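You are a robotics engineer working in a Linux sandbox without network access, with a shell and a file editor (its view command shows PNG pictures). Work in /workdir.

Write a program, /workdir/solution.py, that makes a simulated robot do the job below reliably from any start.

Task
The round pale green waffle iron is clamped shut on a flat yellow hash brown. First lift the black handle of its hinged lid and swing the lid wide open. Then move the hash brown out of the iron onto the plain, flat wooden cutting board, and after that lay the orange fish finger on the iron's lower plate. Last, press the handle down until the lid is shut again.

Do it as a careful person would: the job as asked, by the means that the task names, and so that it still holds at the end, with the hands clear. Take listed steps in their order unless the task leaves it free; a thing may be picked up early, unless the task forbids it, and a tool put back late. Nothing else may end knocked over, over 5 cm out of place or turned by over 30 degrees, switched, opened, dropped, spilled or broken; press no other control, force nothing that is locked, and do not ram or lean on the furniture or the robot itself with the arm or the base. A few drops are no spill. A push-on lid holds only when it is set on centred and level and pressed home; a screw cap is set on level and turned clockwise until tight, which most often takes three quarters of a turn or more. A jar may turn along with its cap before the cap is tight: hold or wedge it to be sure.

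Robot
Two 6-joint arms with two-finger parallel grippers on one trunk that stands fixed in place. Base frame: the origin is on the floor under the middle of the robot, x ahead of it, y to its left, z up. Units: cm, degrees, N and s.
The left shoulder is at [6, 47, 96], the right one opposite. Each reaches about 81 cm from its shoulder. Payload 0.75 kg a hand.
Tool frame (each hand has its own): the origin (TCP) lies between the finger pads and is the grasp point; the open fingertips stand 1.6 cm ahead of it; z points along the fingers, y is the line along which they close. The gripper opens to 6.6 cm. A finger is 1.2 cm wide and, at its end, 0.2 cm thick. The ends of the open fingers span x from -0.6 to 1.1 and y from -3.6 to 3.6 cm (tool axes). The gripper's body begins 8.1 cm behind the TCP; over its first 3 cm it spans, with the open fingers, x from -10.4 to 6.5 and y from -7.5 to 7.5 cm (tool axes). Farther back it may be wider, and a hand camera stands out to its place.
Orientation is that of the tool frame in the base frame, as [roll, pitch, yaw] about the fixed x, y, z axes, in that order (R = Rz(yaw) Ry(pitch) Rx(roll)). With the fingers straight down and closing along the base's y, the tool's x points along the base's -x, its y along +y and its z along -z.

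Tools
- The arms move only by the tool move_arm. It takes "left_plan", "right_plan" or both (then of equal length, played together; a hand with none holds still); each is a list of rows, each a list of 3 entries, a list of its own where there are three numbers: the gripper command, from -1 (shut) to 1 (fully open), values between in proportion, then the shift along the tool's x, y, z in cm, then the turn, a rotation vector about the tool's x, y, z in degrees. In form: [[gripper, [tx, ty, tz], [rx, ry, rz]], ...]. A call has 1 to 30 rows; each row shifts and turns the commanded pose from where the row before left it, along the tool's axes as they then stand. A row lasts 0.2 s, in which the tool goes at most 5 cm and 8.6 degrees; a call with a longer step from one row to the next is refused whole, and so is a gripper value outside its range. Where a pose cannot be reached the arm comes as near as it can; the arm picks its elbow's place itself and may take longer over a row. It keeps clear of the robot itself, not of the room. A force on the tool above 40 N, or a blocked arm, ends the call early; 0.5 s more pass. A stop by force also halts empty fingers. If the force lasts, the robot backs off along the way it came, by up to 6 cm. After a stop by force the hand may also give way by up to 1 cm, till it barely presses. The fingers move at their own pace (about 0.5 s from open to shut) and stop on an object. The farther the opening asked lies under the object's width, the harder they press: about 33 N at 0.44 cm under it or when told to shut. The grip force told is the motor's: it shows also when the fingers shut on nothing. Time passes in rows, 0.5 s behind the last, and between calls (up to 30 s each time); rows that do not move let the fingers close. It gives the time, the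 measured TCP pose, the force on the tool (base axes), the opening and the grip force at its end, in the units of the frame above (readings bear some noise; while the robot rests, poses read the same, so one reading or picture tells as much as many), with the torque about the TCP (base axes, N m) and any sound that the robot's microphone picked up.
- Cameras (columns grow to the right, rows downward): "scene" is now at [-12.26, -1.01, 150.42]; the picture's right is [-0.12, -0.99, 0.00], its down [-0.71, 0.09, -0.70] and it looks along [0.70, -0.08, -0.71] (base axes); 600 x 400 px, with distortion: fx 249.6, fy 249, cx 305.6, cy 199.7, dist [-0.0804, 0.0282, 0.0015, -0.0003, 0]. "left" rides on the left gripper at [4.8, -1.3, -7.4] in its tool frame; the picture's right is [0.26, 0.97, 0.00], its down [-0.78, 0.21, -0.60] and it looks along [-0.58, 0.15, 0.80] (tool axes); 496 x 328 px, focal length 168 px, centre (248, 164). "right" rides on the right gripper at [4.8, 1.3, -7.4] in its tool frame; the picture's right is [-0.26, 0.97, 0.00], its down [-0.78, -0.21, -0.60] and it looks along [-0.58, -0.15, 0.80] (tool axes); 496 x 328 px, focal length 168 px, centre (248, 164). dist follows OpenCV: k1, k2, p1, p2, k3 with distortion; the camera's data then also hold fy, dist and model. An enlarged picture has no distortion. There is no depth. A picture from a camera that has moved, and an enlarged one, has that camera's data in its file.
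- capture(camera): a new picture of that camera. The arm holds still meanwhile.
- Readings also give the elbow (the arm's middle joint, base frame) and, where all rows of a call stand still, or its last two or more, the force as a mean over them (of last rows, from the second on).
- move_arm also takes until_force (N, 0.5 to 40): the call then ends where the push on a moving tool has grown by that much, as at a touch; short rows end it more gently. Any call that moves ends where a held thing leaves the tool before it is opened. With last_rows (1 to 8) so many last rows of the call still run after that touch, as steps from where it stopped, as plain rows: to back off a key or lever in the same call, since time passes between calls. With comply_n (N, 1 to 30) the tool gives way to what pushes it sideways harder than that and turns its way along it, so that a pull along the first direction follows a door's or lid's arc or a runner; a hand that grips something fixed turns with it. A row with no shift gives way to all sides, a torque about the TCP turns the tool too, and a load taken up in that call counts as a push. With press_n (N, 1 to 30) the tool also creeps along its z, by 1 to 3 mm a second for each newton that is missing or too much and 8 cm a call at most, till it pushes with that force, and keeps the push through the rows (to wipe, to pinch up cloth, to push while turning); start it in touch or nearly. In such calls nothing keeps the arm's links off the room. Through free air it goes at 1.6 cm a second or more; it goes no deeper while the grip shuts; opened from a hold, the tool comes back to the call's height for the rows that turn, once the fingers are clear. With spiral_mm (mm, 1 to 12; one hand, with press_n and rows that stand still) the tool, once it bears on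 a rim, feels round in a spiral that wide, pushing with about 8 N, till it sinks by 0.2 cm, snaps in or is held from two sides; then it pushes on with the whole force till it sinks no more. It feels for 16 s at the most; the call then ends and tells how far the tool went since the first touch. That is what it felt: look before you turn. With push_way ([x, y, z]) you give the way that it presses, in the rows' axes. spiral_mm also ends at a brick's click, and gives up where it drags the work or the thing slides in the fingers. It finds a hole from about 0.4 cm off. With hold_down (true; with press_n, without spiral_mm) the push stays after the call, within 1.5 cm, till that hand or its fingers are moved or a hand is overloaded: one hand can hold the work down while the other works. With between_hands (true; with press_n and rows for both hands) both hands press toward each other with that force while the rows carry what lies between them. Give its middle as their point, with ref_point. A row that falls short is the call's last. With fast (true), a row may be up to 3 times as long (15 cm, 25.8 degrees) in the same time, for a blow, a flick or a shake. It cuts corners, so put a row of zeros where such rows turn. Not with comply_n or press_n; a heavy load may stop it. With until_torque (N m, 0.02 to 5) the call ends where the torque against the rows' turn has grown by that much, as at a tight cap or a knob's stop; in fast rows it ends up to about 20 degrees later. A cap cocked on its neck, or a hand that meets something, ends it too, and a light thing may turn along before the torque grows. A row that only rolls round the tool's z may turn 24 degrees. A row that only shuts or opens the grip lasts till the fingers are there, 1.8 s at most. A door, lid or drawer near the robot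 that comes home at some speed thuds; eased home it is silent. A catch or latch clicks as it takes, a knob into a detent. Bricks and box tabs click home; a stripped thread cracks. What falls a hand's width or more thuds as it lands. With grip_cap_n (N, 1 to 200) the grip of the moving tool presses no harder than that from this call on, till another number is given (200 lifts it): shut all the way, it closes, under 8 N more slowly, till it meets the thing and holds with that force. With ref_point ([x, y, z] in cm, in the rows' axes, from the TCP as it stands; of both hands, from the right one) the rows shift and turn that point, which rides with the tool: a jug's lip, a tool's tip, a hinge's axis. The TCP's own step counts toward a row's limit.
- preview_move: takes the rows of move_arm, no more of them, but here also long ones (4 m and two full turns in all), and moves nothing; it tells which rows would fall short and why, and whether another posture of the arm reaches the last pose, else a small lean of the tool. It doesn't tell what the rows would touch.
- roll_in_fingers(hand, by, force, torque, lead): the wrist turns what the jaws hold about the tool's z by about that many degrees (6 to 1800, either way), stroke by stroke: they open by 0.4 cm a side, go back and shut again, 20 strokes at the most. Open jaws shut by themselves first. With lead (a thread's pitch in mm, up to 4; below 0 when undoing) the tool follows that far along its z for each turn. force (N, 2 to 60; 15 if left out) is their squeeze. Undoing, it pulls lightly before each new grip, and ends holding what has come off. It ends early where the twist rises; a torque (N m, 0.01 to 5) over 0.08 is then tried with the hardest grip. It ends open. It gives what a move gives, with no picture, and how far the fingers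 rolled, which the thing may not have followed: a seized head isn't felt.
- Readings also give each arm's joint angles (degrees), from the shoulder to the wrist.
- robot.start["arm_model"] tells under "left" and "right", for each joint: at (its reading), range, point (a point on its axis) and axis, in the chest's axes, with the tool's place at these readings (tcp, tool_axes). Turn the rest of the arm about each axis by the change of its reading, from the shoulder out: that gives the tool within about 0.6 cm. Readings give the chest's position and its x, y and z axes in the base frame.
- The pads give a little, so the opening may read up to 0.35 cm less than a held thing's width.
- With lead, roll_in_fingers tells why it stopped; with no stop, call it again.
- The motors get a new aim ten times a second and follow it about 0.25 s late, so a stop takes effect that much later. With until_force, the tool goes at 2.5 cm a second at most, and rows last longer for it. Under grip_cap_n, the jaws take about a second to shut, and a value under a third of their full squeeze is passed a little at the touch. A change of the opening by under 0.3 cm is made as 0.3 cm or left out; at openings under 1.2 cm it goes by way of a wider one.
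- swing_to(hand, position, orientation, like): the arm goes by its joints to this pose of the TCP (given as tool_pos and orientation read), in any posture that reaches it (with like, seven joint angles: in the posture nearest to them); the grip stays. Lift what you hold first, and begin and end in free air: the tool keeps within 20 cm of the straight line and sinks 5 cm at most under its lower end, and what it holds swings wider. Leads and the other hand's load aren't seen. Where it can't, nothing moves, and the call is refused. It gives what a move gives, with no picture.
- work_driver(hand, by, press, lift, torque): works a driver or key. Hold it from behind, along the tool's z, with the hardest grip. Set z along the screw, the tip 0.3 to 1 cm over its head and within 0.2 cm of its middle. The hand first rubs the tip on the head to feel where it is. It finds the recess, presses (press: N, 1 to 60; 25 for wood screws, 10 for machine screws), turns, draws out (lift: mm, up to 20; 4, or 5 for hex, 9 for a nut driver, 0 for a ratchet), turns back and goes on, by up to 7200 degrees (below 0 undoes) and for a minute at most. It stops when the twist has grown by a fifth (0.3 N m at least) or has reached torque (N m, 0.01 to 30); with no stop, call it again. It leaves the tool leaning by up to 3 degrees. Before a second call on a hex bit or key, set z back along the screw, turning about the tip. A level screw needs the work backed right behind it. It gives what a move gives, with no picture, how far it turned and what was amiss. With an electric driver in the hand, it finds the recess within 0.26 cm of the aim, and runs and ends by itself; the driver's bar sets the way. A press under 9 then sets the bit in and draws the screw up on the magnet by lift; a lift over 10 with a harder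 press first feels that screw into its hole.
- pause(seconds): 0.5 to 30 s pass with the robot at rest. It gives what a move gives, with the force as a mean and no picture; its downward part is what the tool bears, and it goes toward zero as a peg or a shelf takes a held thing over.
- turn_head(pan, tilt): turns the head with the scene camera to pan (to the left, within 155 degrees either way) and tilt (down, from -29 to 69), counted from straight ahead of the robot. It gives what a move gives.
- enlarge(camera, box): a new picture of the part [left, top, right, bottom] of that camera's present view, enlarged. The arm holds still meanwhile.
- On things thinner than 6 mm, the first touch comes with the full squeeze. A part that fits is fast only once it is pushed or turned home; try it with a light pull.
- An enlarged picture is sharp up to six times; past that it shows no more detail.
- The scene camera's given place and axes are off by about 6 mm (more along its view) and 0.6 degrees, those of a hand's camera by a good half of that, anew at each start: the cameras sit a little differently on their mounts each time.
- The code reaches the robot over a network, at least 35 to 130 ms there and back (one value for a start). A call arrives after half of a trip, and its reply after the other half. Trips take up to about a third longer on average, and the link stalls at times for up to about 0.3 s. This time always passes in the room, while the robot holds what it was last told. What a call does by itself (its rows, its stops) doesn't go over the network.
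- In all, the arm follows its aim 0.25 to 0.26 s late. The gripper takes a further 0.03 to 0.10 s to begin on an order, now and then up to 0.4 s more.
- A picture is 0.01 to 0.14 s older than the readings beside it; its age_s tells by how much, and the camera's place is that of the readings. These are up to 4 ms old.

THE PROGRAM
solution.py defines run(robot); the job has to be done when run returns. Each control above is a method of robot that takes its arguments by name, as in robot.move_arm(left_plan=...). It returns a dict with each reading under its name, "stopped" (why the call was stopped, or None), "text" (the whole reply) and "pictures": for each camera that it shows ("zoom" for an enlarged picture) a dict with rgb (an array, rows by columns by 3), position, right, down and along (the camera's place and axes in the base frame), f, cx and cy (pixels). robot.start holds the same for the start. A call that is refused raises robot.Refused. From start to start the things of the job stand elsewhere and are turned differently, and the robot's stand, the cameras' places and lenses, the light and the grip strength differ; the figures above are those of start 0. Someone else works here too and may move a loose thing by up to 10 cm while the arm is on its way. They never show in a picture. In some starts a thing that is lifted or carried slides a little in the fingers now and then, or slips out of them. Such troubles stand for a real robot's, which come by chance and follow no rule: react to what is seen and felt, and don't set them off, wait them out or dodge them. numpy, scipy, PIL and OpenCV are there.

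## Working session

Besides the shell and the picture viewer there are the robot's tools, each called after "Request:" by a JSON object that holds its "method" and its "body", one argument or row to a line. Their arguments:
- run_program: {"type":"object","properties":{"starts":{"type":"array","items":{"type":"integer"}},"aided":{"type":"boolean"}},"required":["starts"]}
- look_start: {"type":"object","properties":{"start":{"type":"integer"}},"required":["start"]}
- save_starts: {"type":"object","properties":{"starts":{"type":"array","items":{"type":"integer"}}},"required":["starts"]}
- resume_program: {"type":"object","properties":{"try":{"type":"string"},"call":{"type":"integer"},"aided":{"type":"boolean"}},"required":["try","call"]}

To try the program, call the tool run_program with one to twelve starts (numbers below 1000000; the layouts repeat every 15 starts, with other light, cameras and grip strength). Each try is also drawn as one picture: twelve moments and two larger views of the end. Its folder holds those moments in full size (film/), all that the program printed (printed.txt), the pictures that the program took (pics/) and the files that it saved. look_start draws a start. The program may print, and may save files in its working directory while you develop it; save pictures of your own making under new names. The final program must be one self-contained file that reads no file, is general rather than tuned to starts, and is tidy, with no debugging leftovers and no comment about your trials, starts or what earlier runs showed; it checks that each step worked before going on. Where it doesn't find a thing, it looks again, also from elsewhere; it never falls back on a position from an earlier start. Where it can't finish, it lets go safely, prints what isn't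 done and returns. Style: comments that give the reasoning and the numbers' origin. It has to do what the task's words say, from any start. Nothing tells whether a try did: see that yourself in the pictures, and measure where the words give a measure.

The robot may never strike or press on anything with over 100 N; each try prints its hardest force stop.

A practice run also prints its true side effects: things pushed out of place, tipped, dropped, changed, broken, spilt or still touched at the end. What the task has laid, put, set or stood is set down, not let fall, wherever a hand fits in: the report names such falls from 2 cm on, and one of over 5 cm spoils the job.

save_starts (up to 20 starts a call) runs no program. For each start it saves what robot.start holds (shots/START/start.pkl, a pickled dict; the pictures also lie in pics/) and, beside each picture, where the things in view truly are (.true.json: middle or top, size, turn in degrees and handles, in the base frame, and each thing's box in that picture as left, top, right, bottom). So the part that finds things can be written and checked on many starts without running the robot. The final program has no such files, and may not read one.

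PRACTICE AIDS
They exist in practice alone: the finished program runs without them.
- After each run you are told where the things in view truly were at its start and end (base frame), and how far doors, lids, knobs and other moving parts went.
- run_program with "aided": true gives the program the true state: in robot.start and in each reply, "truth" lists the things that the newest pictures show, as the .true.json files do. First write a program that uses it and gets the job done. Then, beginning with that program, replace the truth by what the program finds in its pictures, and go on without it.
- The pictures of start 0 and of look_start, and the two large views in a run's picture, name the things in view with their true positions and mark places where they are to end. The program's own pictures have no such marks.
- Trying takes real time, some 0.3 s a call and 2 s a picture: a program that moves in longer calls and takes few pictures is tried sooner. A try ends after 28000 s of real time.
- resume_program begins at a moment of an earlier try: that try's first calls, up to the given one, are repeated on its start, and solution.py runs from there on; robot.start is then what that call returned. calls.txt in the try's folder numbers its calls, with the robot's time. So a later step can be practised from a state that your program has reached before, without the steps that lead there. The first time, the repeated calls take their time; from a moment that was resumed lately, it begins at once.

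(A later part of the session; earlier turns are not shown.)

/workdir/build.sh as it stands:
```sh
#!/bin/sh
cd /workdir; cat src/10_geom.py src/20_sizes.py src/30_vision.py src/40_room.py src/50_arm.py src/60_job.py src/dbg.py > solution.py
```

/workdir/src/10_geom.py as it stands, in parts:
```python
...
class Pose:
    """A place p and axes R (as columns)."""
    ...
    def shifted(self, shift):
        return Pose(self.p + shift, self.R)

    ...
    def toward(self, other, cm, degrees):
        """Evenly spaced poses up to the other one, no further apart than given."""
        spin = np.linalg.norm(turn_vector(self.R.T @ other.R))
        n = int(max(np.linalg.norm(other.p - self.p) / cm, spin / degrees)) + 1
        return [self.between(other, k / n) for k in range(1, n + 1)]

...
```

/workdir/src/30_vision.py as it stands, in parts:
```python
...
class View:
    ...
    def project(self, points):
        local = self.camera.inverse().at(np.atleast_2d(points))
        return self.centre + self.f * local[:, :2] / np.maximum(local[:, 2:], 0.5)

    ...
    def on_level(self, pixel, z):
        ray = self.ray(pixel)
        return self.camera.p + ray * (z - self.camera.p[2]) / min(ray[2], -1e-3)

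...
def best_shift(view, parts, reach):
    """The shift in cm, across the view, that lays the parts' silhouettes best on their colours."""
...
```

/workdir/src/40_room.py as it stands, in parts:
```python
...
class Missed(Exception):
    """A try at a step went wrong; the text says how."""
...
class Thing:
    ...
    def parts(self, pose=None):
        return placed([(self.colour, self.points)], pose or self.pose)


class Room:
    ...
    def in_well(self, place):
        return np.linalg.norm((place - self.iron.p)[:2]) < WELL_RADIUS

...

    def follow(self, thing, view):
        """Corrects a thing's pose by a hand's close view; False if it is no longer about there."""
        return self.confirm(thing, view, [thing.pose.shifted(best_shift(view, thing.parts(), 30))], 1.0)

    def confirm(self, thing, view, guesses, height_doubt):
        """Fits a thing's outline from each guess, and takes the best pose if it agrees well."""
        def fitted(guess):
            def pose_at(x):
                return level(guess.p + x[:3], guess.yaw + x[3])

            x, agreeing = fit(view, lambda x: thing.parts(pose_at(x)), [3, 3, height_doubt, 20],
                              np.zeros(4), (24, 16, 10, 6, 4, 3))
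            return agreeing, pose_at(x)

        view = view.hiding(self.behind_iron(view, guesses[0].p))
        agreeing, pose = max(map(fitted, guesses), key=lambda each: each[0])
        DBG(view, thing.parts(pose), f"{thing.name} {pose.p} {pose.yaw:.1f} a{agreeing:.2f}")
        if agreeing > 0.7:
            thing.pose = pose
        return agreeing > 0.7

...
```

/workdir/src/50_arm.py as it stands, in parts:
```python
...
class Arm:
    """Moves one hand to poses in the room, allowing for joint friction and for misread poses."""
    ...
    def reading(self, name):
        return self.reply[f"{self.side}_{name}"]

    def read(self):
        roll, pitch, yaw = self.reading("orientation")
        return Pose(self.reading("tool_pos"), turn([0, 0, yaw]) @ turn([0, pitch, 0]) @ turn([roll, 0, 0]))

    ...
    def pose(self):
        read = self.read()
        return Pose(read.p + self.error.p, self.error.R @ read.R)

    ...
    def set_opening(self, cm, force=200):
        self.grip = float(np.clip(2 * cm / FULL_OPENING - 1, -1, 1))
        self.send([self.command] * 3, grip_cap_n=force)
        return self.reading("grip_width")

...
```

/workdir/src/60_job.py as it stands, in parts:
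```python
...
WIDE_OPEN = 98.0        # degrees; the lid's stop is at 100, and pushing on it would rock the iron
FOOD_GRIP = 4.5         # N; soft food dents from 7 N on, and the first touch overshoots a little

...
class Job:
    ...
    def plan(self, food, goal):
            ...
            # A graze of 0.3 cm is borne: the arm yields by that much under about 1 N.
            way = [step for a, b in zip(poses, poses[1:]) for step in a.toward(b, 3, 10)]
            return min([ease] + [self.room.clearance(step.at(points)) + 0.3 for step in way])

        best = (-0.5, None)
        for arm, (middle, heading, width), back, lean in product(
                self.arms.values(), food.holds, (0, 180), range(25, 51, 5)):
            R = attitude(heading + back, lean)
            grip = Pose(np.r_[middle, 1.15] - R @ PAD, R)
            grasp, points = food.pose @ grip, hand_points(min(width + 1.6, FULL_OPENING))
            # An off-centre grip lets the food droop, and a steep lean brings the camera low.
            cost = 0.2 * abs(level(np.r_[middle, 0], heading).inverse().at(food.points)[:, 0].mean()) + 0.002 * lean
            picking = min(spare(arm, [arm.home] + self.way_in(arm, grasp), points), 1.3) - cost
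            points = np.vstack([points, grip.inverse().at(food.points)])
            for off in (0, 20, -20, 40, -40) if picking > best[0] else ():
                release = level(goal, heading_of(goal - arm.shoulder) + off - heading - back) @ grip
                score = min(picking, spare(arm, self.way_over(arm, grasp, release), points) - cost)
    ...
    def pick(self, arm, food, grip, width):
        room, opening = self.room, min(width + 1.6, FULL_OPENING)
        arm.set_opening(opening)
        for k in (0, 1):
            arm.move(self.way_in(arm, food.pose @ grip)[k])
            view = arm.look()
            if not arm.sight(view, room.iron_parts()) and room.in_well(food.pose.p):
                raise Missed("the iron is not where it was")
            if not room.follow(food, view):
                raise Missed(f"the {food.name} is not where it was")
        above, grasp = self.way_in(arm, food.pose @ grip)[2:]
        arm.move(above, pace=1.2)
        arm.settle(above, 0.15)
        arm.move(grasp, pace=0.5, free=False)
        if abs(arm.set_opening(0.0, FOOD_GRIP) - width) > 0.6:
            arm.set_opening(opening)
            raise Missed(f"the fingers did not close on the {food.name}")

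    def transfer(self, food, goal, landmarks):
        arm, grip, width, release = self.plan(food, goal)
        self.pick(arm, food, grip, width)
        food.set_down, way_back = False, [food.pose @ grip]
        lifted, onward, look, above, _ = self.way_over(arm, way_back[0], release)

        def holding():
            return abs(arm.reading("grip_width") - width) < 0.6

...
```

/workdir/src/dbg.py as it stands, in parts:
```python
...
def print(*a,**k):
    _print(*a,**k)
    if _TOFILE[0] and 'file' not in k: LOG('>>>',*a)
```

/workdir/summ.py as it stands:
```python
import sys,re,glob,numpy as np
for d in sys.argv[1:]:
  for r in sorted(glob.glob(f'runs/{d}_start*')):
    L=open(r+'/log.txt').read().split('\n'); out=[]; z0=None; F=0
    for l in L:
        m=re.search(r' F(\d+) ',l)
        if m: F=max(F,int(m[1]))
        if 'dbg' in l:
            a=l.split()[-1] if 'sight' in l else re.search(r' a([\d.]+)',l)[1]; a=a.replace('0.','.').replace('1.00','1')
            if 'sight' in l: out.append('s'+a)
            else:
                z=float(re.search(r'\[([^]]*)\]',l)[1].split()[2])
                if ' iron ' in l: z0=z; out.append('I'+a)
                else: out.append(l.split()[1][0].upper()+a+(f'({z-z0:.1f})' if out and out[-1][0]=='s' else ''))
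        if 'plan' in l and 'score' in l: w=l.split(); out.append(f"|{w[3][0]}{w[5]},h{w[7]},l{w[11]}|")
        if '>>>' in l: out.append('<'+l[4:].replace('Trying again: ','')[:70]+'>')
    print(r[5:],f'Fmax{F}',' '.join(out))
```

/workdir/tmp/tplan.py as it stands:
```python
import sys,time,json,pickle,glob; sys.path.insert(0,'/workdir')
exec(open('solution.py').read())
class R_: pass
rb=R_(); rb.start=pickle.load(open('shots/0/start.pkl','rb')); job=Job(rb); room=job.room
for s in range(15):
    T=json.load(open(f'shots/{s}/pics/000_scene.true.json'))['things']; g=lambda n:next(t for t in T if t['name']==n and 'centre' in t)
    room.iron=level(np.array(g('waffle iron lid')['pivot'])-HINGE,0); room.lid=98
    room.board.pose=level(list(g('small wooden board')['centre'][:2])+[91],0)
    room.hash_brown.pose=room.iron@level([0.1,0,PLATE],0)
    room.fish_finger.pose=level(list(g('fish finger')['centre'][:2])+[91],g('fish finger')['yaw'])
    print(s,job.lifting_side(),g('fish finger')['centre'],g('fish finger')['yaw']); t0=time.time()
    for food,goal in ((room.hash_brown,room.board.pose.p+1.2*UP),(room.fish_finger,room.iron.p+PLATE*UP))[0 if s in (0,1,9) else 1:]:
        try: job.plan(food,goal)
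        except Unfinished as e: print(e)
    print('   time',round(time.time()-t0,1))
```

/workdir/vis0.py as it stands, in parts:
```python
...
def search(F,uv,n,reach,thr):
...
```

```bash
cd /workdir && python3 - <<'E'
p='src/40_room.py'; s=open(p).read()
old=s[s.index('    def follow'):s.index('    def confirm')]
new='''    def follow(self, thing, view):
        """Corrects a thing's pose by a hand's close view; False if it is no longer about there.
        In the well the plate tells its height; elsewhere its size in the picture has to."""
        guess = thing.pose.shifted(best_shift(view, thing.parts(), 30))
        if self.in_well(thing.pose.p):
            return self.confirm(thing, view, [Pose(view.on_level(view.project(guess.p)[0], thing.pose.p[2]), guess.R)], 0.02)
        return self.confirm(thing, view, [guess], 1.0)

'''
s=s.replace(old,new); open(p,'w').write(s)
p='src/60_job.py'; s=open(p).read()
s=s.replace("np.r_[middle, 1.15]","np.r_[middle, PAD_HEIGHT]").replace("FOOD_GRIP = 4.5 ","PAD_HEIGHT = 0.95       # cm above what the food lies on; the fingertips then clear that by 0.1\nFOOD_GRIP = 4.5 ")
old=s[s.index('        if abs(arm.set_opening(0.0, FOOD_GRIP)'):s.index('    def transfer')]
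new='''        for _ in range(3):              # so light a grip may take several seconds to close
            if arm.set_opening(0.0, FOOD_GRIP) < width:
                break
        if abs(arm.reading("grip_width") - width) > 0.6:
            arm.set_opening(opening)
            raise Missed(f"the fingers did not close on the {food.name}")

'''
s=s.replace(old,new); open(p,'w').write(s)
E
./build.sh; sed -i 's/\[2\]+1.15/X/' tmp/tplan.py
```

```text
(no output)
```

Request:
{"method": "run_program", "body": {
  "starts": [31,32,33,34,35,36,37,38,39,42]
}}

```text
start 31: the program ran to its end; ended at 181 s after 118 calls; force stops 0; side effects: none; picture: runs/018_start31/film.png
truly, at the start (base frame, cm): waffle iron lid middle [46.8, 7.0, 99.5], turned to -0.0 degrees (shut 0.0, open 100.0); small wooden board top [44.0, 28.0, 92.2], turned 0.0 degrees; fish finger middle [33.1, -7.0, 91.8], turned -142.0 degrees; small wooden board middle [44.0, 28.0, 91.6], turned 0.0 degrees; juice glass middle [63.0, 64.0, 95.3], turned -90.0 degrees
truly, at the end (base frame, cm): waffle iron lid middle [46.3, 6.3, 99.5], turned to -0.0 degrees (shut 0.0, open 100.0); hash brown middle [43.8, 28.3, 93.0], turned -86.0 degrees; small wooden board top [44.0, 28.0, 92.2], turned 0.0 degrees; fish finger middle [46.5, 6.1, 96.6], turned -125.0 degrees; waffle iron top [46.5, 6.3, 95.8], turned -88.0 degrees; small wooden board middle [44.0, 28.0, 91.6], turned 0.0 degrees; juice glass middle [63.0, 64.0, 95.3], turned -90.0 degrees
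truly, parts that move: waffle iron lid turns from 0 (shut) to 100 (open) degrees: -0 at the start, -0 to 98.3 on the way, -0 at the end; waffle iron switch turns from -11 (shut) to 11 (open) degrees: -11 at the start, -11 to -11 on the way, -11 at the end; baking unit top drawer slides from 0 (shut) to 370 (open) mm: 0 at the start, 0 to 0 on the way, 0 at the end; vacuum canister pump slides from 0 (shut) to 26 (open) mm: -0 at the start, -0 to -0 on the way, -0 at the end
Done.

start 32: the program ran to its end; ended at 173 s after 111 calls; force stops 0; side effects: none; picture: runs/018_start32/film.png
truly, at the start (base frame, cm): waffle iron lid middle [46.8, 2.0, 99.5], turned to -0.0 degrees (shut 0.0, open 100.0); small wooden board top [44.0, 23.0, 92.2], turned 0.0 degrees; fish finger middle [31.8, -7.3, 91.8], turned 93.0 degrees; small wooden board middle [44.0, 23.0, 91.6], turned 0.0 degrees; juice glass middle [63.0, 59.0, 95.3], turned -90.0 degrees
truly, at the end (base frame, cm): waffle iron lid middle [46.6, 1.9, 99.5], turned to -0.0 degrees (shut 0.0, open 100.0); hash brown middle [43.8, 22.9, 93.0], turned -92.0 degrees; small wooden board top [44.0, 23.0, 92.2], turned 0.0 degrees; fish finger middle [47.0, 2.0, 96.6], turned 131.0 degrees; waffle iron top [46.8, 1.9, 95.8], turned -89.0 degrees; small wooden board middle [44.0, 23.0, 91.6], turned 0.0 degrees; juice glass middle [63.0, 59.0, 95.3], turned -90.0 degrees; utensil unit top drawer middle [49.5, 61.8, 77.1], slid to 0.0 (shut 0.0, open 37.0)
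truly, parts that move: waffle iron lid turns from 0 (shut) to 100 (open) degrees: -0 at the start, -0 to 98.6 on the way, -0 at the end; waffle iron switch turns from -11 (shut) to 11 (open) degrees: -11 at the start, -11 to -11 on the way, -11 at the end; baking unit top drawer slides from 0 (shut) to 370 (open) mm: 0 at the start, 0 to 0 on the way, 0 at the end; vacuum canister pump slides from 0 (shut) to 26 (open) mm: -0 at the start, -0 to -0 on the way, -0 at the end; utensil unit top drawer slides from 0 (shut) to 370 (open) mm: 0 at the start, 0 to 0 on the way, 0 at the end
Done.

start 33: the program ran to its end; ended at 171 s after 117 calls; force stops 0; side effects: none; picture: runs/018_start33/film.png
truly, at the start (base frame, cm): waffle iron lid middle [46.8, 2.0, 99.5], turned to -0.0 degrees (shut 0.0, open 100.0); small wooden board top [44.0, 23.0, 92.2], turned 0.0 degrees; fish finger middle [41.3, -9.9, 91.8], turned -173.0 degrees; small wooden board middle [44.0, 23.0, 91.6], turned 0.0 degrees; juice glass middle [63.0, 59.0, 95.3], turned -90.0 degrees
truly, at the end (base frame, cm): waffle iron lid middle [46.5, 1.5, 99.5], turned to -0.0 degrees (shut 0.0, open 100.0); hash brown middle [44.1, 23.4, 93.0], turned -90.0 degrees; small wooden board top [44.0, 23.0, 92.2], turned 0.0 degrees; fish finger middle [46.8, 1.5, 96.6], turned -127.0 degrees; waffle iron top [46.7, 1.5, 95.8], turned -87.0 degrees; small wooden board middle [44.0, 23.0, 91.6], turned 0.0 degrees; juice glass middle [63.0, 59.0, 95.3], turned -90.0 degrees
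truly, parts that move: waffle iron lid turns from 0 (shut) to 100 (open) degrees: -0 at the start, -0 to 97.1 on the way, -0 at the end; waffle iron switch turns from -11 (shut) to 11 (open) degrees: -11 at the start, -11 to -11 on the way, -11 at the end; baking unit top drawer slides from 0 (shut) to 370 (open) mm: 0 at the start, 0 to 0 on the way, 0 at the end; vacuum canister pump slides from 0 (shut) to 26 (open) mm: -0 at the start, -0 to -0 on the way, -0 at the end
Done.

start 34: the program ran to its end; ended at 180 s after 124 calls; force stops 0; side effects: none; picture: runs/018_start34/film.png
truly, at the start (base frame, cm): waffle iron lid middle [46.8, 2.0, 99.5], turned to -0.0 degrees (shut 0.0, open 100.0); small wooden board top [44.0, 23.0, 92.2], turned 0.0 degrees; fish finger middle [39.4, -12.8, 91.8], turned 30.0 degrees; small wooden board middle [44.0, 23.0, 91.6], turned 0.0 degrees; juice glass middle [63.0, 59.0, 95.3], turned -90.0 degrees
truly, at the end (base frame, cm): waffle iron lid middle [46.8, 1.8, 99.5], turned to -0.0 degrees (shut 0.0, open 100.0); hash brown middle [44.0, 23.3, 93.0], turned -89.0 degrees; small wooden board top [44.0, 23.0, 92.2], turned 0.0 degrees; fish finger middle [47.3, 1.8, 96.6], turned 71.0 degrees; waffle iron top [47.0, 1.8, 95.8], turned -88.0 degrees; small wooden board middle [44.0, 23.0, 91.6], turned 0.0 degrees; juice glass middle [63.0, 59.0, 95.3], turned -90.0 degrees
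truly, parts that move: waffle iron lid turns from 0 (shut) to 100 (open) degrees: -0 at the start, -0 to 97.2 on the way, -0 at the end; waffle iron switch turns from -11 (shut) to 11 (open) degrees: -11 at the start, -11 to -11 on the way, -11 at the end; baking unit top drawer slides from 0 (shut) to 370 (open) mm: 0 at the start, 0 to 0 on the way, 0 at the end; vacuum canister pump slides from 0 (shut) to 26 (open) mm: -0 at the start, -0 to -0 on the way, -0 at the end
Done.

start 35: the program ran to its end; ended at 169 s after 119 calls; force stops 0; side effects: none; picture: runs/018_start35/film.png
truly, at the start (base frame, cm): waffle iron lid middle [46.8, 2.0, 99.5], turned to -0.0 degrees (shut 0.0, open 100.0); small wooden board top [44.0, 23.0, 92.2], turned 0.0 degrees; fish finger middle [34.8, -10.6, 91.8], turned 121.0 degrees; small wooden board middle [44.0, 23.0, 91.6], turned 0.0 degrees; juice glass middle [63.0, 59.0, 95.3], turned -90.0 degrees
truly, at the end (base frame, cm): waffle iron lid middle [46.8, 2.1, 99.5], turned to 0.1 degrees (shut 0.0, open 100.0); hash brown middle [43.5, 22.5, 93.0], turned -92.0 degrees; small wooden board top [44.0, 23.0, 92.2], turned 0.0 degrees; fish finger middle [46.7, 2.1, 96.6], turned 132.0 degrees; waffle iron top [47.1, 2.1, 95.8], turned -90.0 degrees; small wooden board middle [44.0, 23.0, 91.6], turned 0.0 degrees; juice glass middle [63.0, 59.0, 95.3], turned -90.0 degrees
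truly, parts that move: waffle iron lid turns from 0 (shut) to 100 (open) degrees: -0 at the start, -0 to 97.9 on the way, 0.1 at the end; waffle iron switch turns from -11 (shut) to 11 (open) degrees: -11 at the start, -11 to -11 on the way, -11 at the end; baking unit top drawer slides from 0 (shut) to 370 (open) mm: 0 at the start, 0 to 0 on the way, 0 at the end; vacuum canister pump slides from 0 (shut) to 26 (open) mm: -0 at the start, -0 to -0 on the way, -0 at the end
Done.

start 36: the program ran to its end; ended at 172 s after 114 calls; force stops 0; side effects: none; picture: runs/018_start36/film.png
truly, at the start (base frame, cm): waffle iron lid middle [46.8, 2.0, 99.5], turned to -0.0 degrees (shut 0.0, open 100.0); small wooden board top [44.0, 23.0, 92.2], turned 0.0 degrees; fish finger middle [43.1, -8.6, 91.8], turned 178.0 degrees; small wooden board middle [44.0, 23.0, 91.6], turned 0.0 degrees; juice glass middle [63.0, 59.0, 95.3], turned -90.0 degrees
truly, at the end (base frame, cm): waffle iron lid middle [46.4, 1.6, 99.5], turned to 0.0 degrees (shut 0.0, open 100.0); hash brown middle [44.2, 23.6, 93.0], turned -89.0 degrees; small wooden board top [44.0, 23.0, 92.2], turned 0.0 degrees; fish finger middle [46.9, 1.5, 96.6], turned -128.0 degrees; waffle iron top [46.7, 1.6, 95.8], turned -88.0 degrees; small wooden board middle [44.0, 23.0, 91.6], turned 0.0 degrees; juice glass middle [63.0, 59.0, 95.3], turned -90.0 degrees
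truly, parts that move: waffle iron lid turns from 0 (shut) to 100 (open) degrees: -0 at the start, -0 to 96.9 on the way, 0 at the end; waffle iron switch turns from -11 (shut) to 11 (open) degrees: -11 at the start, -11 to -11 on the way, -11 at the end; baking unit top drawer slides from 0 (shut) to 370 (open) mm: 0 at the start, 0 to 0 on the way, 0 at the end; vacuum canister pump slides from 0 (shut) to 26 (open) mm: -0 at the start, -0 to -0 on the way, -0 at the end; utensil unit top drawer slides from 0 (shut) to 370 (open) mm: 0 at the start, 0 to 0 on the way, 0 at the end
Done.

start 37: the program ran to its end; ended at 175 s after 127 calls; force stops 0; side effects: none; picture: runs/018_start37/film.png
truly, at the start (base frame, cm): waffle iron lid middle [46.8, 2.0, 99.5], turned to -0.0 degrees (shut 0.0, open 100.0); small wooden board top [44.0, 23.0, 92.2], turned 0.0 degrees; fish finger middle [51.6, -12.9, 91.8], turned 87.0 degrees; waffle iron top [47.0, 2.0, 95.8], turned -90.0 degrees; small wooden board middle [44.0, 23.0, 91.6], turned 0.0 degrees; juice glass middle [63.0, 59.0, 95.3], turned -90.0 degrees
truly, at the end (base frame, cm): waffle iron lid middle [46.4, 1.5, 99.5], turned to -0.0 degrees (shut 0.0, open 100.0); hash brown middle [44.5, 23.4, 93.0], turned -88.0 degrees; small wooden board top [44.0, 23.0, 92.2], turned 0.0 degrees; fish finger middle [47.2, 1.2, 96.6], turned 71.0 degrees; waffle iron top [46.7, 1.5, 95.8], turned -89.0 degrees; small wooden board middle [44.0, 23.0, 91.6], turned 0.0 degrees; juice glass middle [63.0, 59.0, 95.3], turned -90.0 degrees
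truly, parts that move: waffle iron lid turns from 0 (shut) to 100 (open) degrees: -0 at the start, -0 to 97.5 on the way, -0 at the end; waffle iron switch turns from -11 (shut) to 11 (open) degrees: -11 at the start, -11 to -11 on the way, -11 at the end; baking unit top drawer slides from 0 (shut) to 370 (open) mm: 0 at the start, 0 to 0 on the way, 0 at the end; vacuum canister pump slides from 0 (shut) to 26 (open) mm: -0 at the start, -0 to -0 on the way, -0 at the end
Done.

start 38: the program ran to its end; ended at 171 s after 115 calls; force stops 0; side effects: none; picture: runs/018_start38/film.png
truly, at the start (base frame, cm): waffle iron lid middle [46.8, 2.0, 99.5], turned to -0.0 degrees (shut 0.0, open 100.0); small wooden board top [44.0, 23.0, 92.2], turned 0.0 degrees; fish finger middle [34.7, -15.0, 91.8], turned -14.0 degrees; small wooden board middle [44.0, 23.0, 91.6], turned 0.0 degrees; juice glass middle [63.0, 59.0, 95.3], turned -90.0 degrees
truly, at the end (base frame, cm): waffle iron lid middle [46.8, 2.0, 99.5], turned to -0.0 degrees (shut 0.0, open 100.0); hash brown middle [43.7, 22.6, 93.0], turned -92.0 degrees; small wooden board top [44.0, 23.0, 92.2], turned 0.0 degrees; fish finger middle [47.0, 2.3, 96.6], turned 51.0 degrees; waffle iron top [47.0, 2.0, 95.8], turned -90.0 degrees; small wooden board middle [44.0, 23.0, 91.6], turned 0.0 degrees; juice glass middle [63.0, 59.0, 95.3], turned -90.0 degrees
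truly, parts that move: waffle iron lid turns from 0 (shut) to 100 (open) degrees: -0 at the start, -0 to 98.6 on the way, -0 at the end; waffle iron switch turns from -11 (shut) to 11 (open) degrees: -11 at the start, -11 to -11 on the way, -11 at the end; baking unit top drawer slides from 0 (shut) to 370 (open) mm: 0 at the start, 0 to 0 on the way, 0 at the end; vacuum canister pump slides from 0 (shut) to 26 (open) mm: -0 at the start, -0 to -0 on the way, -0 at the end
Done.

start 39: the program ran to its end; ended at 170 s after 117 calls; force stops 0; side effects: none; picture: runs/018_start39/film.png
truly, at the start (base frame, cm): waffle iron lid middle [51.8, -3.0, 99.5], turned to -0.0 degrees (shut 0.0, open 100.0); small wooden board top [49.0, 18.0, 92.2], turned 0.0 degrees; fish finger middle [45.2, -18.5, 91.8], turned 50.0 degrees; small wooden board middle [49.0, 18.0, 91.6], turned 0.0 degrees; juice glass middle [68.0, 54.0, 95.3], turned -90.0 degrees
truly, at the end (base frame, cm): waffle iron lid middle [51.5, -2.6, 99.5], turned to -0.0 degrees (shut 0.0, open 100.0); hash brown middle [48.9, 18.2, 93.0], turned -92.0 degrees; small wooden board top [49.0, 18.0, 92.2], turned 0.0 degrees; fish finger middle [52.2, -3.0, 96.6], turned 42.0 degrees; small wooden board middle [49.0, 18.0, 91.6], turned 0.0 degrees; juice glass middle [68.0, 54.0, 95.3], turned -90.0 degrees
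truly, parts that move: waffle iron lid turns from 0 (shut) to 100 (open) degrees: -0 at the start, -0 to 97.4 on the way, -0 at the end; waffle iron switch turns from -11 (shut) to 11 (open) degrees: -11 at the start, -11 to -11 on the way, -11 at the end; baking unit top drawer slides from 0 (shut) to 370 (open) mm: 0 at the start, 0 to 0 on the way, 0 at the end
Done.

start 42: the program ran to its end; ended at 177 s after 113 calls; force stops 0; side effects: none; picture: runs/018_start42/film.png
truly, at the start (base frame, cm): waffle iron lid middle [46.8, 2.0, 99.5], turned to -0.0 degrees (shut 0.0, open 100.0); small wooden board top [44.0, 23.0, 92.2], turned 0.0 degrees; fish finger middle [52.1, -13.3, 91.8], turned 115.0 degrees; small wooden board middle [44.0, 23.0, 91.6], turned 0.0 degrees; juice glass middle [63.0, 59.0, 95.3], turned -90.0 degrees
truly, at the end (base frame, cm): waffle iron lid middle [46.4, 1.5, 99.5], turned to -0.0 degrees (shut 0.0, open 100.0); hash brown middle [43.9, 23.1, 93.0], turned -91.0 degrees; small wooden board top [44.0, 23.0, 92.2], turned 0.0 degrees; fish finger middle [46.7, 1.6, 96.6], turned 55.0 degrees; waffle iron top [46.7, 1.5, 95.8], turned -87.0 degrees; small wooden board middle [44.0, 23.0, 91.6], turned 0.0 degrees; juice glass middle [63.0, 59.0, 95.3], turned -90.0 degrees
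truly, parts that move: waffle iron lid turns from 0 (shut) to 100 (open) degrees: -0 at the start, -0 to 98.7 on the way, -0 at the end; waffle iron switch turns from -11 (shut) to 11 (open) degrees: -11 at the start, -11 to -11 on the way, -11 at the end; baking unit top drawer slides from 0 (shut) to 370 (open) mm: 0 at the start, 0 to 0 on the way, 0 at the end; vacuum canister pump slides from 0 (shut) to 26 (open) mm: -0 at the start, -0 to -0 on the way, -0 at the end; utensil unit top drawer slides from 0 (shut) to 370 (open) mm: 0 at the start, 0 to 0 on the way, 0 at the end
Done.
```

```bash
cd /workdir && python3 - <<'E'
import glob,re,json,numpy as np
for r in sorted(glob.glob('runs/01[4-8]_start*')):
    s=int(r.split('start')[1]); T=json.load(open(f'shots/{s%15}/pics/000_scene.true.json'))['things']; g=lambda n:np.array(next(t for t in T if t['name']==n and 'centre' in t)['centre'])
    L=open(r+'/log.txt').read()
    f=re.search(r'dbg\d+ fish finger \[([^]]*)\]',L); i=re.search(r'dbg\d+ iron \[([^]]*)\]',L)
    if f:
        d=(np.array(f[1].split(),float)-np.array(i[1].split(),float))[:2]-(g('fish finger')-g('waffle iron lid'))[:2]
        print(s,np.round(np.linalg.norm(d),1),end='; ')
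E
echo; python3 summ.py 018 | cut -c1-260
cat >> src/dbg.py <<'E'

import os
_INJ=dict(drop=_DROP, n=0) if '_DROP' in globals() else None
if _INJ:
    # practice only: let go of the food once per food, at a random share of the way to the goal
    _move=Arm.move; _pick=Job.pick; _seen=set(); _due=[None]
    def pick(self,arm,food,grip,width):
        _pick(self,arm,food,grip,width)
        if food.name not in _seen:
            _seen.add(food.name); rng=np.random.default_rng(int(abs(arm.home.p[0]*1000+arm.home.p[1]*77777+arm.home.p[2]*333))+len(_seen)); _due[0]=[int(rng.choice([1,1,1,2])),rng.uniform(0,1),width]
    def move(self,*poses,**o):
        if _due[0]:
            if _due[0][0]==0:
                _,share,width=_due[0]; _due[0]=None
                way=[]; last=self.pose
                for p in poses: way+=last.toward(p,1,5); last=p
                k=max(1,int(share*len(way))); _move(self,*way[:k],pace=2); self.set_opening(6.6); print(f'DROP at {self.pose.p}')
                raise Missed('injected drop')
            _due[0][0]-=1
        return _move(self,*poses,**o)
    Arm.move=move; Job.pick=pick
E
cat > build.sh <<'E'
#!/bin/sh
# build.sh [python line for the debug part]
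cd /workdir; (cat src/10_geom.py src/20_sizes.py src/30_vision.py src/40_room.py src/50_arm.py src/60_job.py; echo; echo "$1"; cat src/dbg.py) > solution.py
E
./build.sh "_DROP=1"; python3 -c "import solution"
```

```text
0 0.2; 9 0.2; 12 0.1; 13 0.0; 2 0.3; 6 0.2; 9 0.2; 12 0.1; 13 0.0; 25 0.4; 9 0.2; 16 0.2; 18 0.2; 19 0.3; 20 0.2; 22 0.1; 23 0.3; 25 0.4; 26 0.1; 31 0.3; 32 0.2; 33 0.1; 34 0.2; 35 0.2; 36 0.1; 37 0.3; 38 0.2; 39 0.2; 42 0.1; 
018_start31 Fmax26 I.93 s.97 s.91 s.93 s.93 I.95 I.97 C1 H.90 |l0.90,h-32,l25| s.84 H1(4.8) s.82 H1(4.9) s1 I.97 C1 H.30 H.80 I.97 F1 |r0.82,h38,l45| s.91 F1(-0.6) s.81 F1(-0.4) s.82 I.98 F1 I.97 s.94 s.74 I.94 I.95 C1 H.36 H.84 <Done.>
018_start32 Fmax28 I.97 s.97 s.90 s.92 s.91 I.93 I.93 C1 H.87 |l0.72,h-32,l30| s.91 H1(4.8) s.90 H1(4.8) s1 I.94 C1 H.80 I.94 F1 |l1.24,h-86,l30| s.97 F1(-0.2) s.90 F1(-0.2) s.94 I.94 F1 I.94 s.92 s.83 I.98 I.98 C1 H.82 <Done.>
018_start33 Fmax28 I.92 s.94 s.95 s.94 s.86 I.96 I.96 C1 H.92 |l0.71,h-32,l30| s.89 H1(4.8) s.84 H1(4.8) s1 I.96 C1 H.84 I.96 F1 |r1.20,h8,l40| s.97 F1(-0.2) s.89 F1(-0.1) s.84 I.96 F.98 I.95 s.95 s.87 I.93 I.93 C1 H.82 <Done.>
018_start34 Fmax28 I.93 s.94 s.95 s.93 s.89 I.96 I.95 C1 H.93 |l0.74,h-32,l30| s.90 H1(4.8) s.91 H1(4.8) s1 I.95 C1 H.79 I.96 F1 |r1.20,h30,l40| s.91 F1(-0.3) s.89 F1(0.0) s.85 I.95 F.97 I.95 s.80 s.73 I.91 I.94 C1 H.90 <Done.>
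018_start35 Fmax25 I.92 s.95 s.94 s.93 s.90 I.98 I.98 C1 H.91 |l0.75,h-32,l30| s.91 H.84(4.8) s.86 H1(4.9) s1 I.98 C1 H.84 I.98 F1 |l1.23,h-59,l35| s.98 F1(-0.3) s.97 F1(-0.4) s.93 I.98 F.99 I.98 s.96 s.85 I.92 I.92 C1 H.86 <Done.>
018_start36 Fmax27 I.90 s.95 s.96 s.94 s.86 I.97 I.97 C.87 H.94 |l0.74,h-32,l30| s.91 H1(4.8) s.90 H1(4.8) s1 I.97 C.86 H.84 I.96 F1 |r1.13,h-1,l40| s.99 F1(-0.1) s1 F.92(-0.2) s.85 I.97 F1 I.97 s.95 s.84 I.90 I.90 C.99 H.31 H.92 <Done.>
018_start37 Fmax27 I.95 s.90 s.91 s.94 s.91 I.94 I.94 C1 H.95 |l0.74,h-33,l30| s.90 H1(4.8) s.88 H1(4.8) s1 I.94 C1 H.84 I.94 F1 |r1.20,h86,l40| s.88 F1(-0.3) s.77 F1(-0.4) s.86 I.94 F1 I.94 s.95 s.81 I.94 I.94 C1 H.25 H.93 <Done.>
018_start38 Fmax27 I.96 s.96 s.92 s.92 s.90 I.95 I.93 C1 H.92 |l0.73,h-32,l30| s.90 H1(4.8) s.89 H1(4.8) s1 I.94 C1 H.84 I.94 F1 |r1.20,h-13,l40| s.94 F1(-0.6) s.97 F1(-0.1) s.83 I.94 F1 I.94 s.86 s.78 I.95 I.94 C1 H.27 H.82 <Done.>
018_start39 Fmax30 I.96 s.94 s.90 s.96 s.92 I.94 I.94 C1 H.93 |l0.10,h-32,l45| s.96 H1(4.8) s.86 H1(4.8) s1 I.94 C1 H.88 I.95 F1 |r1.23,h50,l35| s.69 F1(-0.4) s.64 F1(-0.4) s.81 I.94 F1 I.94 s.93 s.79 I.95 I.96 C1 H.84 <Done.>
018_start42 Fmax26 I.97 s.95 s.95 s.93 s.91 I.98 I.98 C.91 H.92 |l0.72,h-32,l30| s.85 H.93(4.8) s.89 H1(4.8) s1 I.98 C.91 H.84 I.98 F1 |r-0.14,h115,l50| s.80 F1(-0.5) s.67 F.89(-1.3) s.91 I.98 F1 I.98 s.88 s.77 I.96 I.97 C1 H.29 H.91 <Done.>
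```

Request:
{"method": "run_program", "body": {
  "starts": [45,46,47,48,49,50,51],
  "aided": true
}}

```text
start 45: the program ran to its end; ended at 322 s after 261 calls; force stops 0; side effects: hash brown was dropped, not set down; hash brown was let fall 10 cm into its place; picture: runs/019_start45/film.png
truly, at the start (base frame, cm): waffle iron lid middle [46.8, 2.0, 99.5], turned to -0.0 degrees (shut 0.0, open 100.0); small wooden board top [44.0, 23.0, 92.2], turned 0.0 degrees; fish finger middle [44.1, -13.3, 91.8], turned 79.0 degrees; small wooden board middle [44.0, 23.0, 91.6], turned 0.0 degrees; juice glass middle [63.0, 59.0, 95.3], turned -90.0 degrees
truly, at the end (base frame, cm): waffle iron lid middle [56.9, 2.0, 106.2], turned to 96.9 degrees (shut 0.0, open 100.0); hash brown middle [36.8, 11.7, 92.9], turned -29.0 degrees; small wooden board top [44.0, 23.0, 92.2], turned 0.0 degrees; fish finger middle [44.1, -13.3, 91.8], turned 79.0 degrees; waffle iron top [47.1, 2.0, 95.8], turned -90.0 degrees; small wooden board middle [44.0, 23.0, 91.6], turned 0.0 degrees; juice glass middle [63.0, 59.0, 95.3], turned -90.0 degrees
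truly, parts that move: waffle iron lid turns from 0 (shut) to 100 (open) degrees: -0 at the start, -0 to 97.1 on the way, 96.9 at the end; waffle iron switch turns from -11 (shut) to 11 (open) degrees: -11 at the start, -11 to -11 on the way, -11 at the end; baking unit top drawer slides from 0 (shut) to 370 (open) mm: 0 at the start, 0 to 0 on the way, 0 at the end; vacuum canister pump slides from 0 (shut) to 26 (open) mm: -0 at the start, -0 to -0 on the way, -0 at the end
DROP at [ 41.19  14.98 103.88]
Trying again: injected drop
Trying again: the fingers did not close on the hash brown
Trying again: the hash brown is not where it was
Trying again: the hash brown is not where it was
Trying again: the hash brown is not where it was
Trying again: the hash brown is not where it was
Not done: move the hash brown onto the board; lay the fish finger on the plate; shut the lid; leave the hash brown on the board (it failed at every try)

start 46: the program ran to its end; ended at 234 s after 159 calls; force stops 0; side effects: none; picture: runs/019_start46/film.png
truly, at the start (base frame, cm): waffle iron lid middle [46.8, 7.0, 99.5], turned to -0.0 degrees (shut 0.0, open 100.0); small wooden board top [44.0, 28.0, 92.2], turned 0.0 degrees; fish finger middle [33.1, -7.0, 91.8], turned -142.0 degrees; small wooden board middle [44.0, 28.0, 91.6], turned 0.0 degrees; juice glass middle [63.0, 64.0, 95.3], turned -90.0 degrees
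truly, at the end (base frame, cm): waffle iron lid middle [46.3, 6.1, 99.5], turned to -0.0 degrees (shut 0.0, open 100.0); hash brown middle [44.0, 28.2, 93.0], turned -28.0 degrees; small wooden board top [44.0, 28.0, 92.2], turned 0.0 degrees; fish finger middle [46.9, 6.1, 96.6], turned -126.0 degrees; waffle iron top [46.5, 6.1, 95.8], turned -90.0 degrees; small wooden board middle [44.0, 28.0, 91.6], turned 0.0 degrees; juice glass middle [63.0, 64.0, 95.3], turned -90.0 degrees; walnut middle [62.8, 25.5, 92.9], turned -120.0 degrees
truly, parts that move: waffle iron lid turns from 0 (shut) to 100 (open) degrees: -0 at the start, -0 to 97.9 on the way, -0 at the end; waffle iron switch turns from -11 (shut) to 11 (open) degrees: -11 at the start, -11 to -11 on the way, -11 at the end; baking unit top drawer slides from 0 (shut) to 370 (open) mm: 0 at the start, 0 to 0 on the way, 0 at the end; vacuum canister pump slides from 0 (shut) to 26 (open) mm: -0 at the start, -0 to -0 on the way, -0 at the end
DROP at [ 41.14  15.9  103.72]
Trying again: injected drop
DROP at [ 38.93  -3.67 107.43]
Trying again: injected drop
Done.

start 47: the program ran to its end; ended at 258 s after 180 calls; force stops 0; side effects: none; picture: runs/019_start47/film.png
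truly, at the start (base frame, cm): waffle iron lid middle [46.8, 2.0, 99.5], turned to -0.0 degrees (shut 0.0, open 100.0); small wooden board top [44.0, 23.0, 92.2], turned 0.0 degrees; fish finger middle [31.8, -7.3, 91.8], turned 93.0 degrees; small wooden board middle [44.0, 23.0, 91.6], turned 0.0 degrees; juice glass middle [63.0, 59.0, 95.3], turned -90.0 degrees
truly, at the end (base frame, cm): waffle iron lid middle [52.5, 1.5, 106.1], turned to 64.1 degrees (shut 0.0, open 100.0); hash brown middle [44.0, 23.7, 93.0], turned -94.0 degrees; small wooden board top [44.2, 24.1, 92.2], turned -5.0 degrees; fish finger middle [49.4, 1.6, 96.6], turned 118.0 degrees; waffle iron top [47.3, 2.1, 95.8], turned -97.0 degrees; juice glass middle [63.0, 59.0, 95.3], turned -90.0 degrees; small wooden board middle [44.2, 24.1, 91.6], turned -5.0 degrees; utensil unit top drawer middle [49.5, 61.8, 77.1], slid to 0.0 (shut 0.0, open 37.0); water jug middle [64.3, 76.9, 99.0], turned -110.0 degrees
truly, parts that move: waffle iron lid turns from 0 (shut) to 100 (open) degrees: -0 at the start, -0 to 100 on the way, 64.1 at the end; waffle iron switch turns from -11 (shut) to 11 (open) degrees: -11 at the start, -11 to -11 on the way, -11 at the end; baking unit top drawer slides from 0 (shut) to 370 (open) mm: 0 at the start, 0 to 0 on the way, 0 at the end; vacuum canister pump slides from 0 (shut) to 26 (open) mm: -0 at the start, -0 to -0 on the way, -0 at the end; utensil unit top drawer slides from 0 (shut) to 370 (open) mm: 0 at the start, 0 to 0 on the way, 0 at the end; baking unit middle drawer slides from 0 (shut) to 370 (open) mm: 0 at the start, 0 to 0 on the way, 0 at the end
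DROP at [ 45.84   2.66 101.  ]
Trying again: injected drop
Trying again: the fingers did not close on the hash brown
DROP at [ 34.97  -1.43 101.71]
Trying again: injected drop
Done.

start 48: the program ran to its end; ended at 127 s after 94 calls; force stops 0; side effects: hash brown was let fall 2 cm into its place; picture: runs/019_start48/film.png
truly, at the start (base frame, cm): waffle iron lid middle [46.8, 2.0, 99.5], turned to -0.0 degrees (shut 0.0, open 100.0); small wooden board top [44.0, 23.0, 92.2], turned 0.0 degrees; fish finger middle [41.3, -9.9, 91.8], turned -173.0 degrees; small wooden board middle [44.0, 23.0, 91.6], turned 0.0 degrees; juice glass middle [63.0, 59.0, 95.3], turned -90.0 degrees
truly, at the end (base frame, cm): waffle iron lid middle [57.1, 2.1, 106.2], turned to 97.2 degrees (shut 0.0, open 100.0); hash brown middle [45.7, 5.3, 97.6], turned -86.0 degrees; small wooden board top [44.0, 23.0, 92.2], turned 0.0 degrees; fish finger middle [41.3, -9.9, 91.8], turned -173.0 degrees; waffle iron top [47.2, 1.9, 95.8], turned -89.0 degrees; small wooden board middle [44.0, 23.0, 91.6], turned 0.0 degrees; juice glass middle [63.0, 59.0, 95.3], turned -90.0 degrees
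truly, parts that move: waffle iron lid turns from 0 (shut) to 100 (open) degrees: -0 at the start, -0 to 97.2 on the way, 97.2 at the end; waffle iron switch turns from -11 (shut) to 11 (open) degrees: -11 at the start, -11 to -11 on the way, -11 at the end; baking unit top drawer slides from 0 (shut) to 370 (open) mm: 0 at the start, 0 to 0 on the way, 0 at the end; vacuum canister pump slides from 0 (shut) to 26 (open) mm: -0 at the start, -0 to -0 on the way, -0 at the end
DROP at [ 44.12   6.73 102.05]
Trying again: injected drop
Not done: move the hash brown onto the board; lay the fish finger on the plate; shut the lid; leave the hash brown on the board (the hash brown is not to be seen)

start 49: the program ran to its end; ended at 259 s after 179 calls; force stops 0; side effects: none; picture: runs/019_start49/film.png
truly, at the start (base frame, cm): waffle iron lid middle [46.8, 2.0, 99.5], turned to -0.0 degrees (shut 0.0, open 100.0); small wooden board top [44.0, 23.0, 92.2], turned 0.0 degrees; fish finger middle [39.4, -12.8, 91.8], turned 30.0 degrees; small wooden board middle [44.0, 23.0, 91.6], turned 0.0 degrees; juice glass middle [63.0, 59.0, 95.3], turned -90.0 degrees
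truly, at the end (base frame, cm): waffle iron lid middle [46.8, 2.0, 99.5], turned to -0.0 degrees (shut 0.0, open 100.0); hash brown middle [44.3, 23.1, 93.0], turned -32.0 degrees; small wooden board top [44.0, 23.0, 92.2], turned 0.0 degrees; fish finger middle [47.2, 1.9, 96.6], turned 52.0 degrees; waffle iron top [47.0, 2.0, 95.8], turned -90.0 degrees; small wooden board middle [44.0, 23.0, 91.6], turned 0.0 degrees; juice glass middle [63.0, 59.0, 95.3], turned -90.0 degrees
truly, parts that move: waffle iron lid turns from 0 (shut) to 100 (open) degrees: -0 at the start, -0 to 98 on the way, -0 at the end; waffle iron switch turns from -11 (shut) to 11 (open) degrees: -11 at the start, -11 to -11 on the way, -11 at the end; baking unit top drawer slides from 0 (shut) to 370 (open) mm: 0 at the start, 0 to 0 on the way, 0 at the end; vacuum canister pump slides from 0 (shut) to 26 (open) mm: -0 at the start, -0 to -0 on the way, -0 at the end; utensil unit top drawer slides from 0 (shut) to 370 (open) mm: 0 at the start, 0 to 0 on the way, 0 at the end
DROP at [ 43.85   4.27 101.98]
Trying again: injected drop
Trying again: the left arm stopped: stopped in row 8 (left hand): the held thing left the tool; the commanded pose is now the measured one
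DROP at [ 36.41 -13.16  97.47]
Trying again: injected drop
Done.

start 50: the program ran to its end; ended at 290 s after 200 calls; force stops 0; side effects: none; picture: runs/019_start50/film.png
truly, at the start (base frame, cm): waffle iron lid middle [46.8, 2.0, 99.5], turned to -0.0 degrees (shut 0.0, open 100.0); small wooden board top [44.0, 23.0, 92.2], turned 0.0 degrees; fish finger middle [34.8, -10.6, 91.8], turned 121.0 degrees; small wooden board middle [44.0, 23.0, 91.6], turned 0.0 degrees; juice glass middle [63.0, 59.0, 95.3], turned -90.0 degrees
truly, at the end (base frame, cm): waffle iron lid middle [47.0, 2.1, 99.5], turned to 0.1 degrees (shut 0.0, open 100.0); hash brown middle [43.9, 22.5, 93.0], turned -34.0 degrees; small wooden board top [44.0, 23.0, 92.2], turned 0.0 degrees; fish finger middle [47.0, 2.4, 96.6], turned -49.0 degrees; waffle iron top [47.2, 2.1, 95.8], turned -90.0 degrees; small wooden board middle [44.0, 23.0, 91.6], turned 0.0 degrees; juice glass middle [63.0, 59.0, 95.3], turned -90.0 degrees
truly, parts that move: waffle iron lid turns from 0 (shut) to 100 (open) degrees: -0 at the start, -0 to 96.3 on the way, 0.1 at the end; waffle iron switch turns from -11 (shut) to 11 (open) degrees: -11 at the start, -11 to -11 on the way, -11 at the end; baking unit top drawer slides from 0 (shut) to 370 (open) mm: 0 at the start, 0 to 0 on the way, 0 at the end; vacuum canister pump slides from 0 (shut) to 26 (open) mm: -0 at the start, -0 to -0 on the way, -0 at the end; baking unit middle drawer slides from 0 (shut) to 370 (open) mm: 0 at the start, 0 to 0 on the way, 0 at the end
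DROP at [ 41.36  13.77 103.  ]
Trying again: injected drop
Trying again: the fingers did not close on the hash brown
DROP at [ 41.73   7.95 107.66]
Trying again: injected drop
Done.

start 51: the program ran to its end; ended at 275 s after 218 calls; force stops 0; side effects: none; picture: runs/019_start51/film.png
truly, at the start (base frame, cm): waffle iron lid middle [46.8, 2.0, 99.5], turned to -0.0 degrees (shut 0.0, open 100.0); small wooden board top [44.0, 23.0, 92.2], turned 0.0 degrees; fish finger middle [43.1, -8.6, 91.8], turned 178.0 degrees; small wooden board middle [44.0, 23.0, 91.6], turned 0.0 degrees; juice glass middle [63.0, 59.0, 95.3], turned -90.0 degrees
truly, at the end (base frame, cm): waffle iron lid middle [46.4, 1.6, 99.5], turned to -0.0 degrees (shut 0.0, open 100.0); hash brown middle [44.4, 22.7, 93.0], turned -150.0 degrees; small wooden board top [44.1, 23.1, 92.2], turned 0.0 degrees; fish finger middle [46.7, 1.5, 96.6], turned 52.0 degrees; waffle iron top [46.7, 1.6, 95.8], turned -88.0 degrees; small wooden board middle [44.1, 23.1, 91.6], turned 0.0 degrees; juice glass middle [63.0, 59.0, 95.3], turned -90.0 degrees
truly, parts that move: waffle iron lid turns from 0 (shut) to 100 (open) degrees: -0 at the start, -0 to 97.4 on the way, -0 at the end; waffle iron switch turns from -11 (shut) to 11 (open) degrees: -11 at the start, -11 to -11 on the way, -11 at the end; baking unit top drawer slides from 0 (shut) to 370 (open) mm: 0 at the start, 0 to 0 on the way, 0 at the end; vacuum canister pump slides from 0 (shut) to 26 (open) mm: -0 at the start, -0 to -0 on the way, -0 at the end
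DROP at [ 38.87  17.89 104.4 ]
Trying again: injected drop
Trying again: the hash brown is not where it was
DROP at [ 41.51  -5.08 107.75]
Trying again: injected drop
Done.
```

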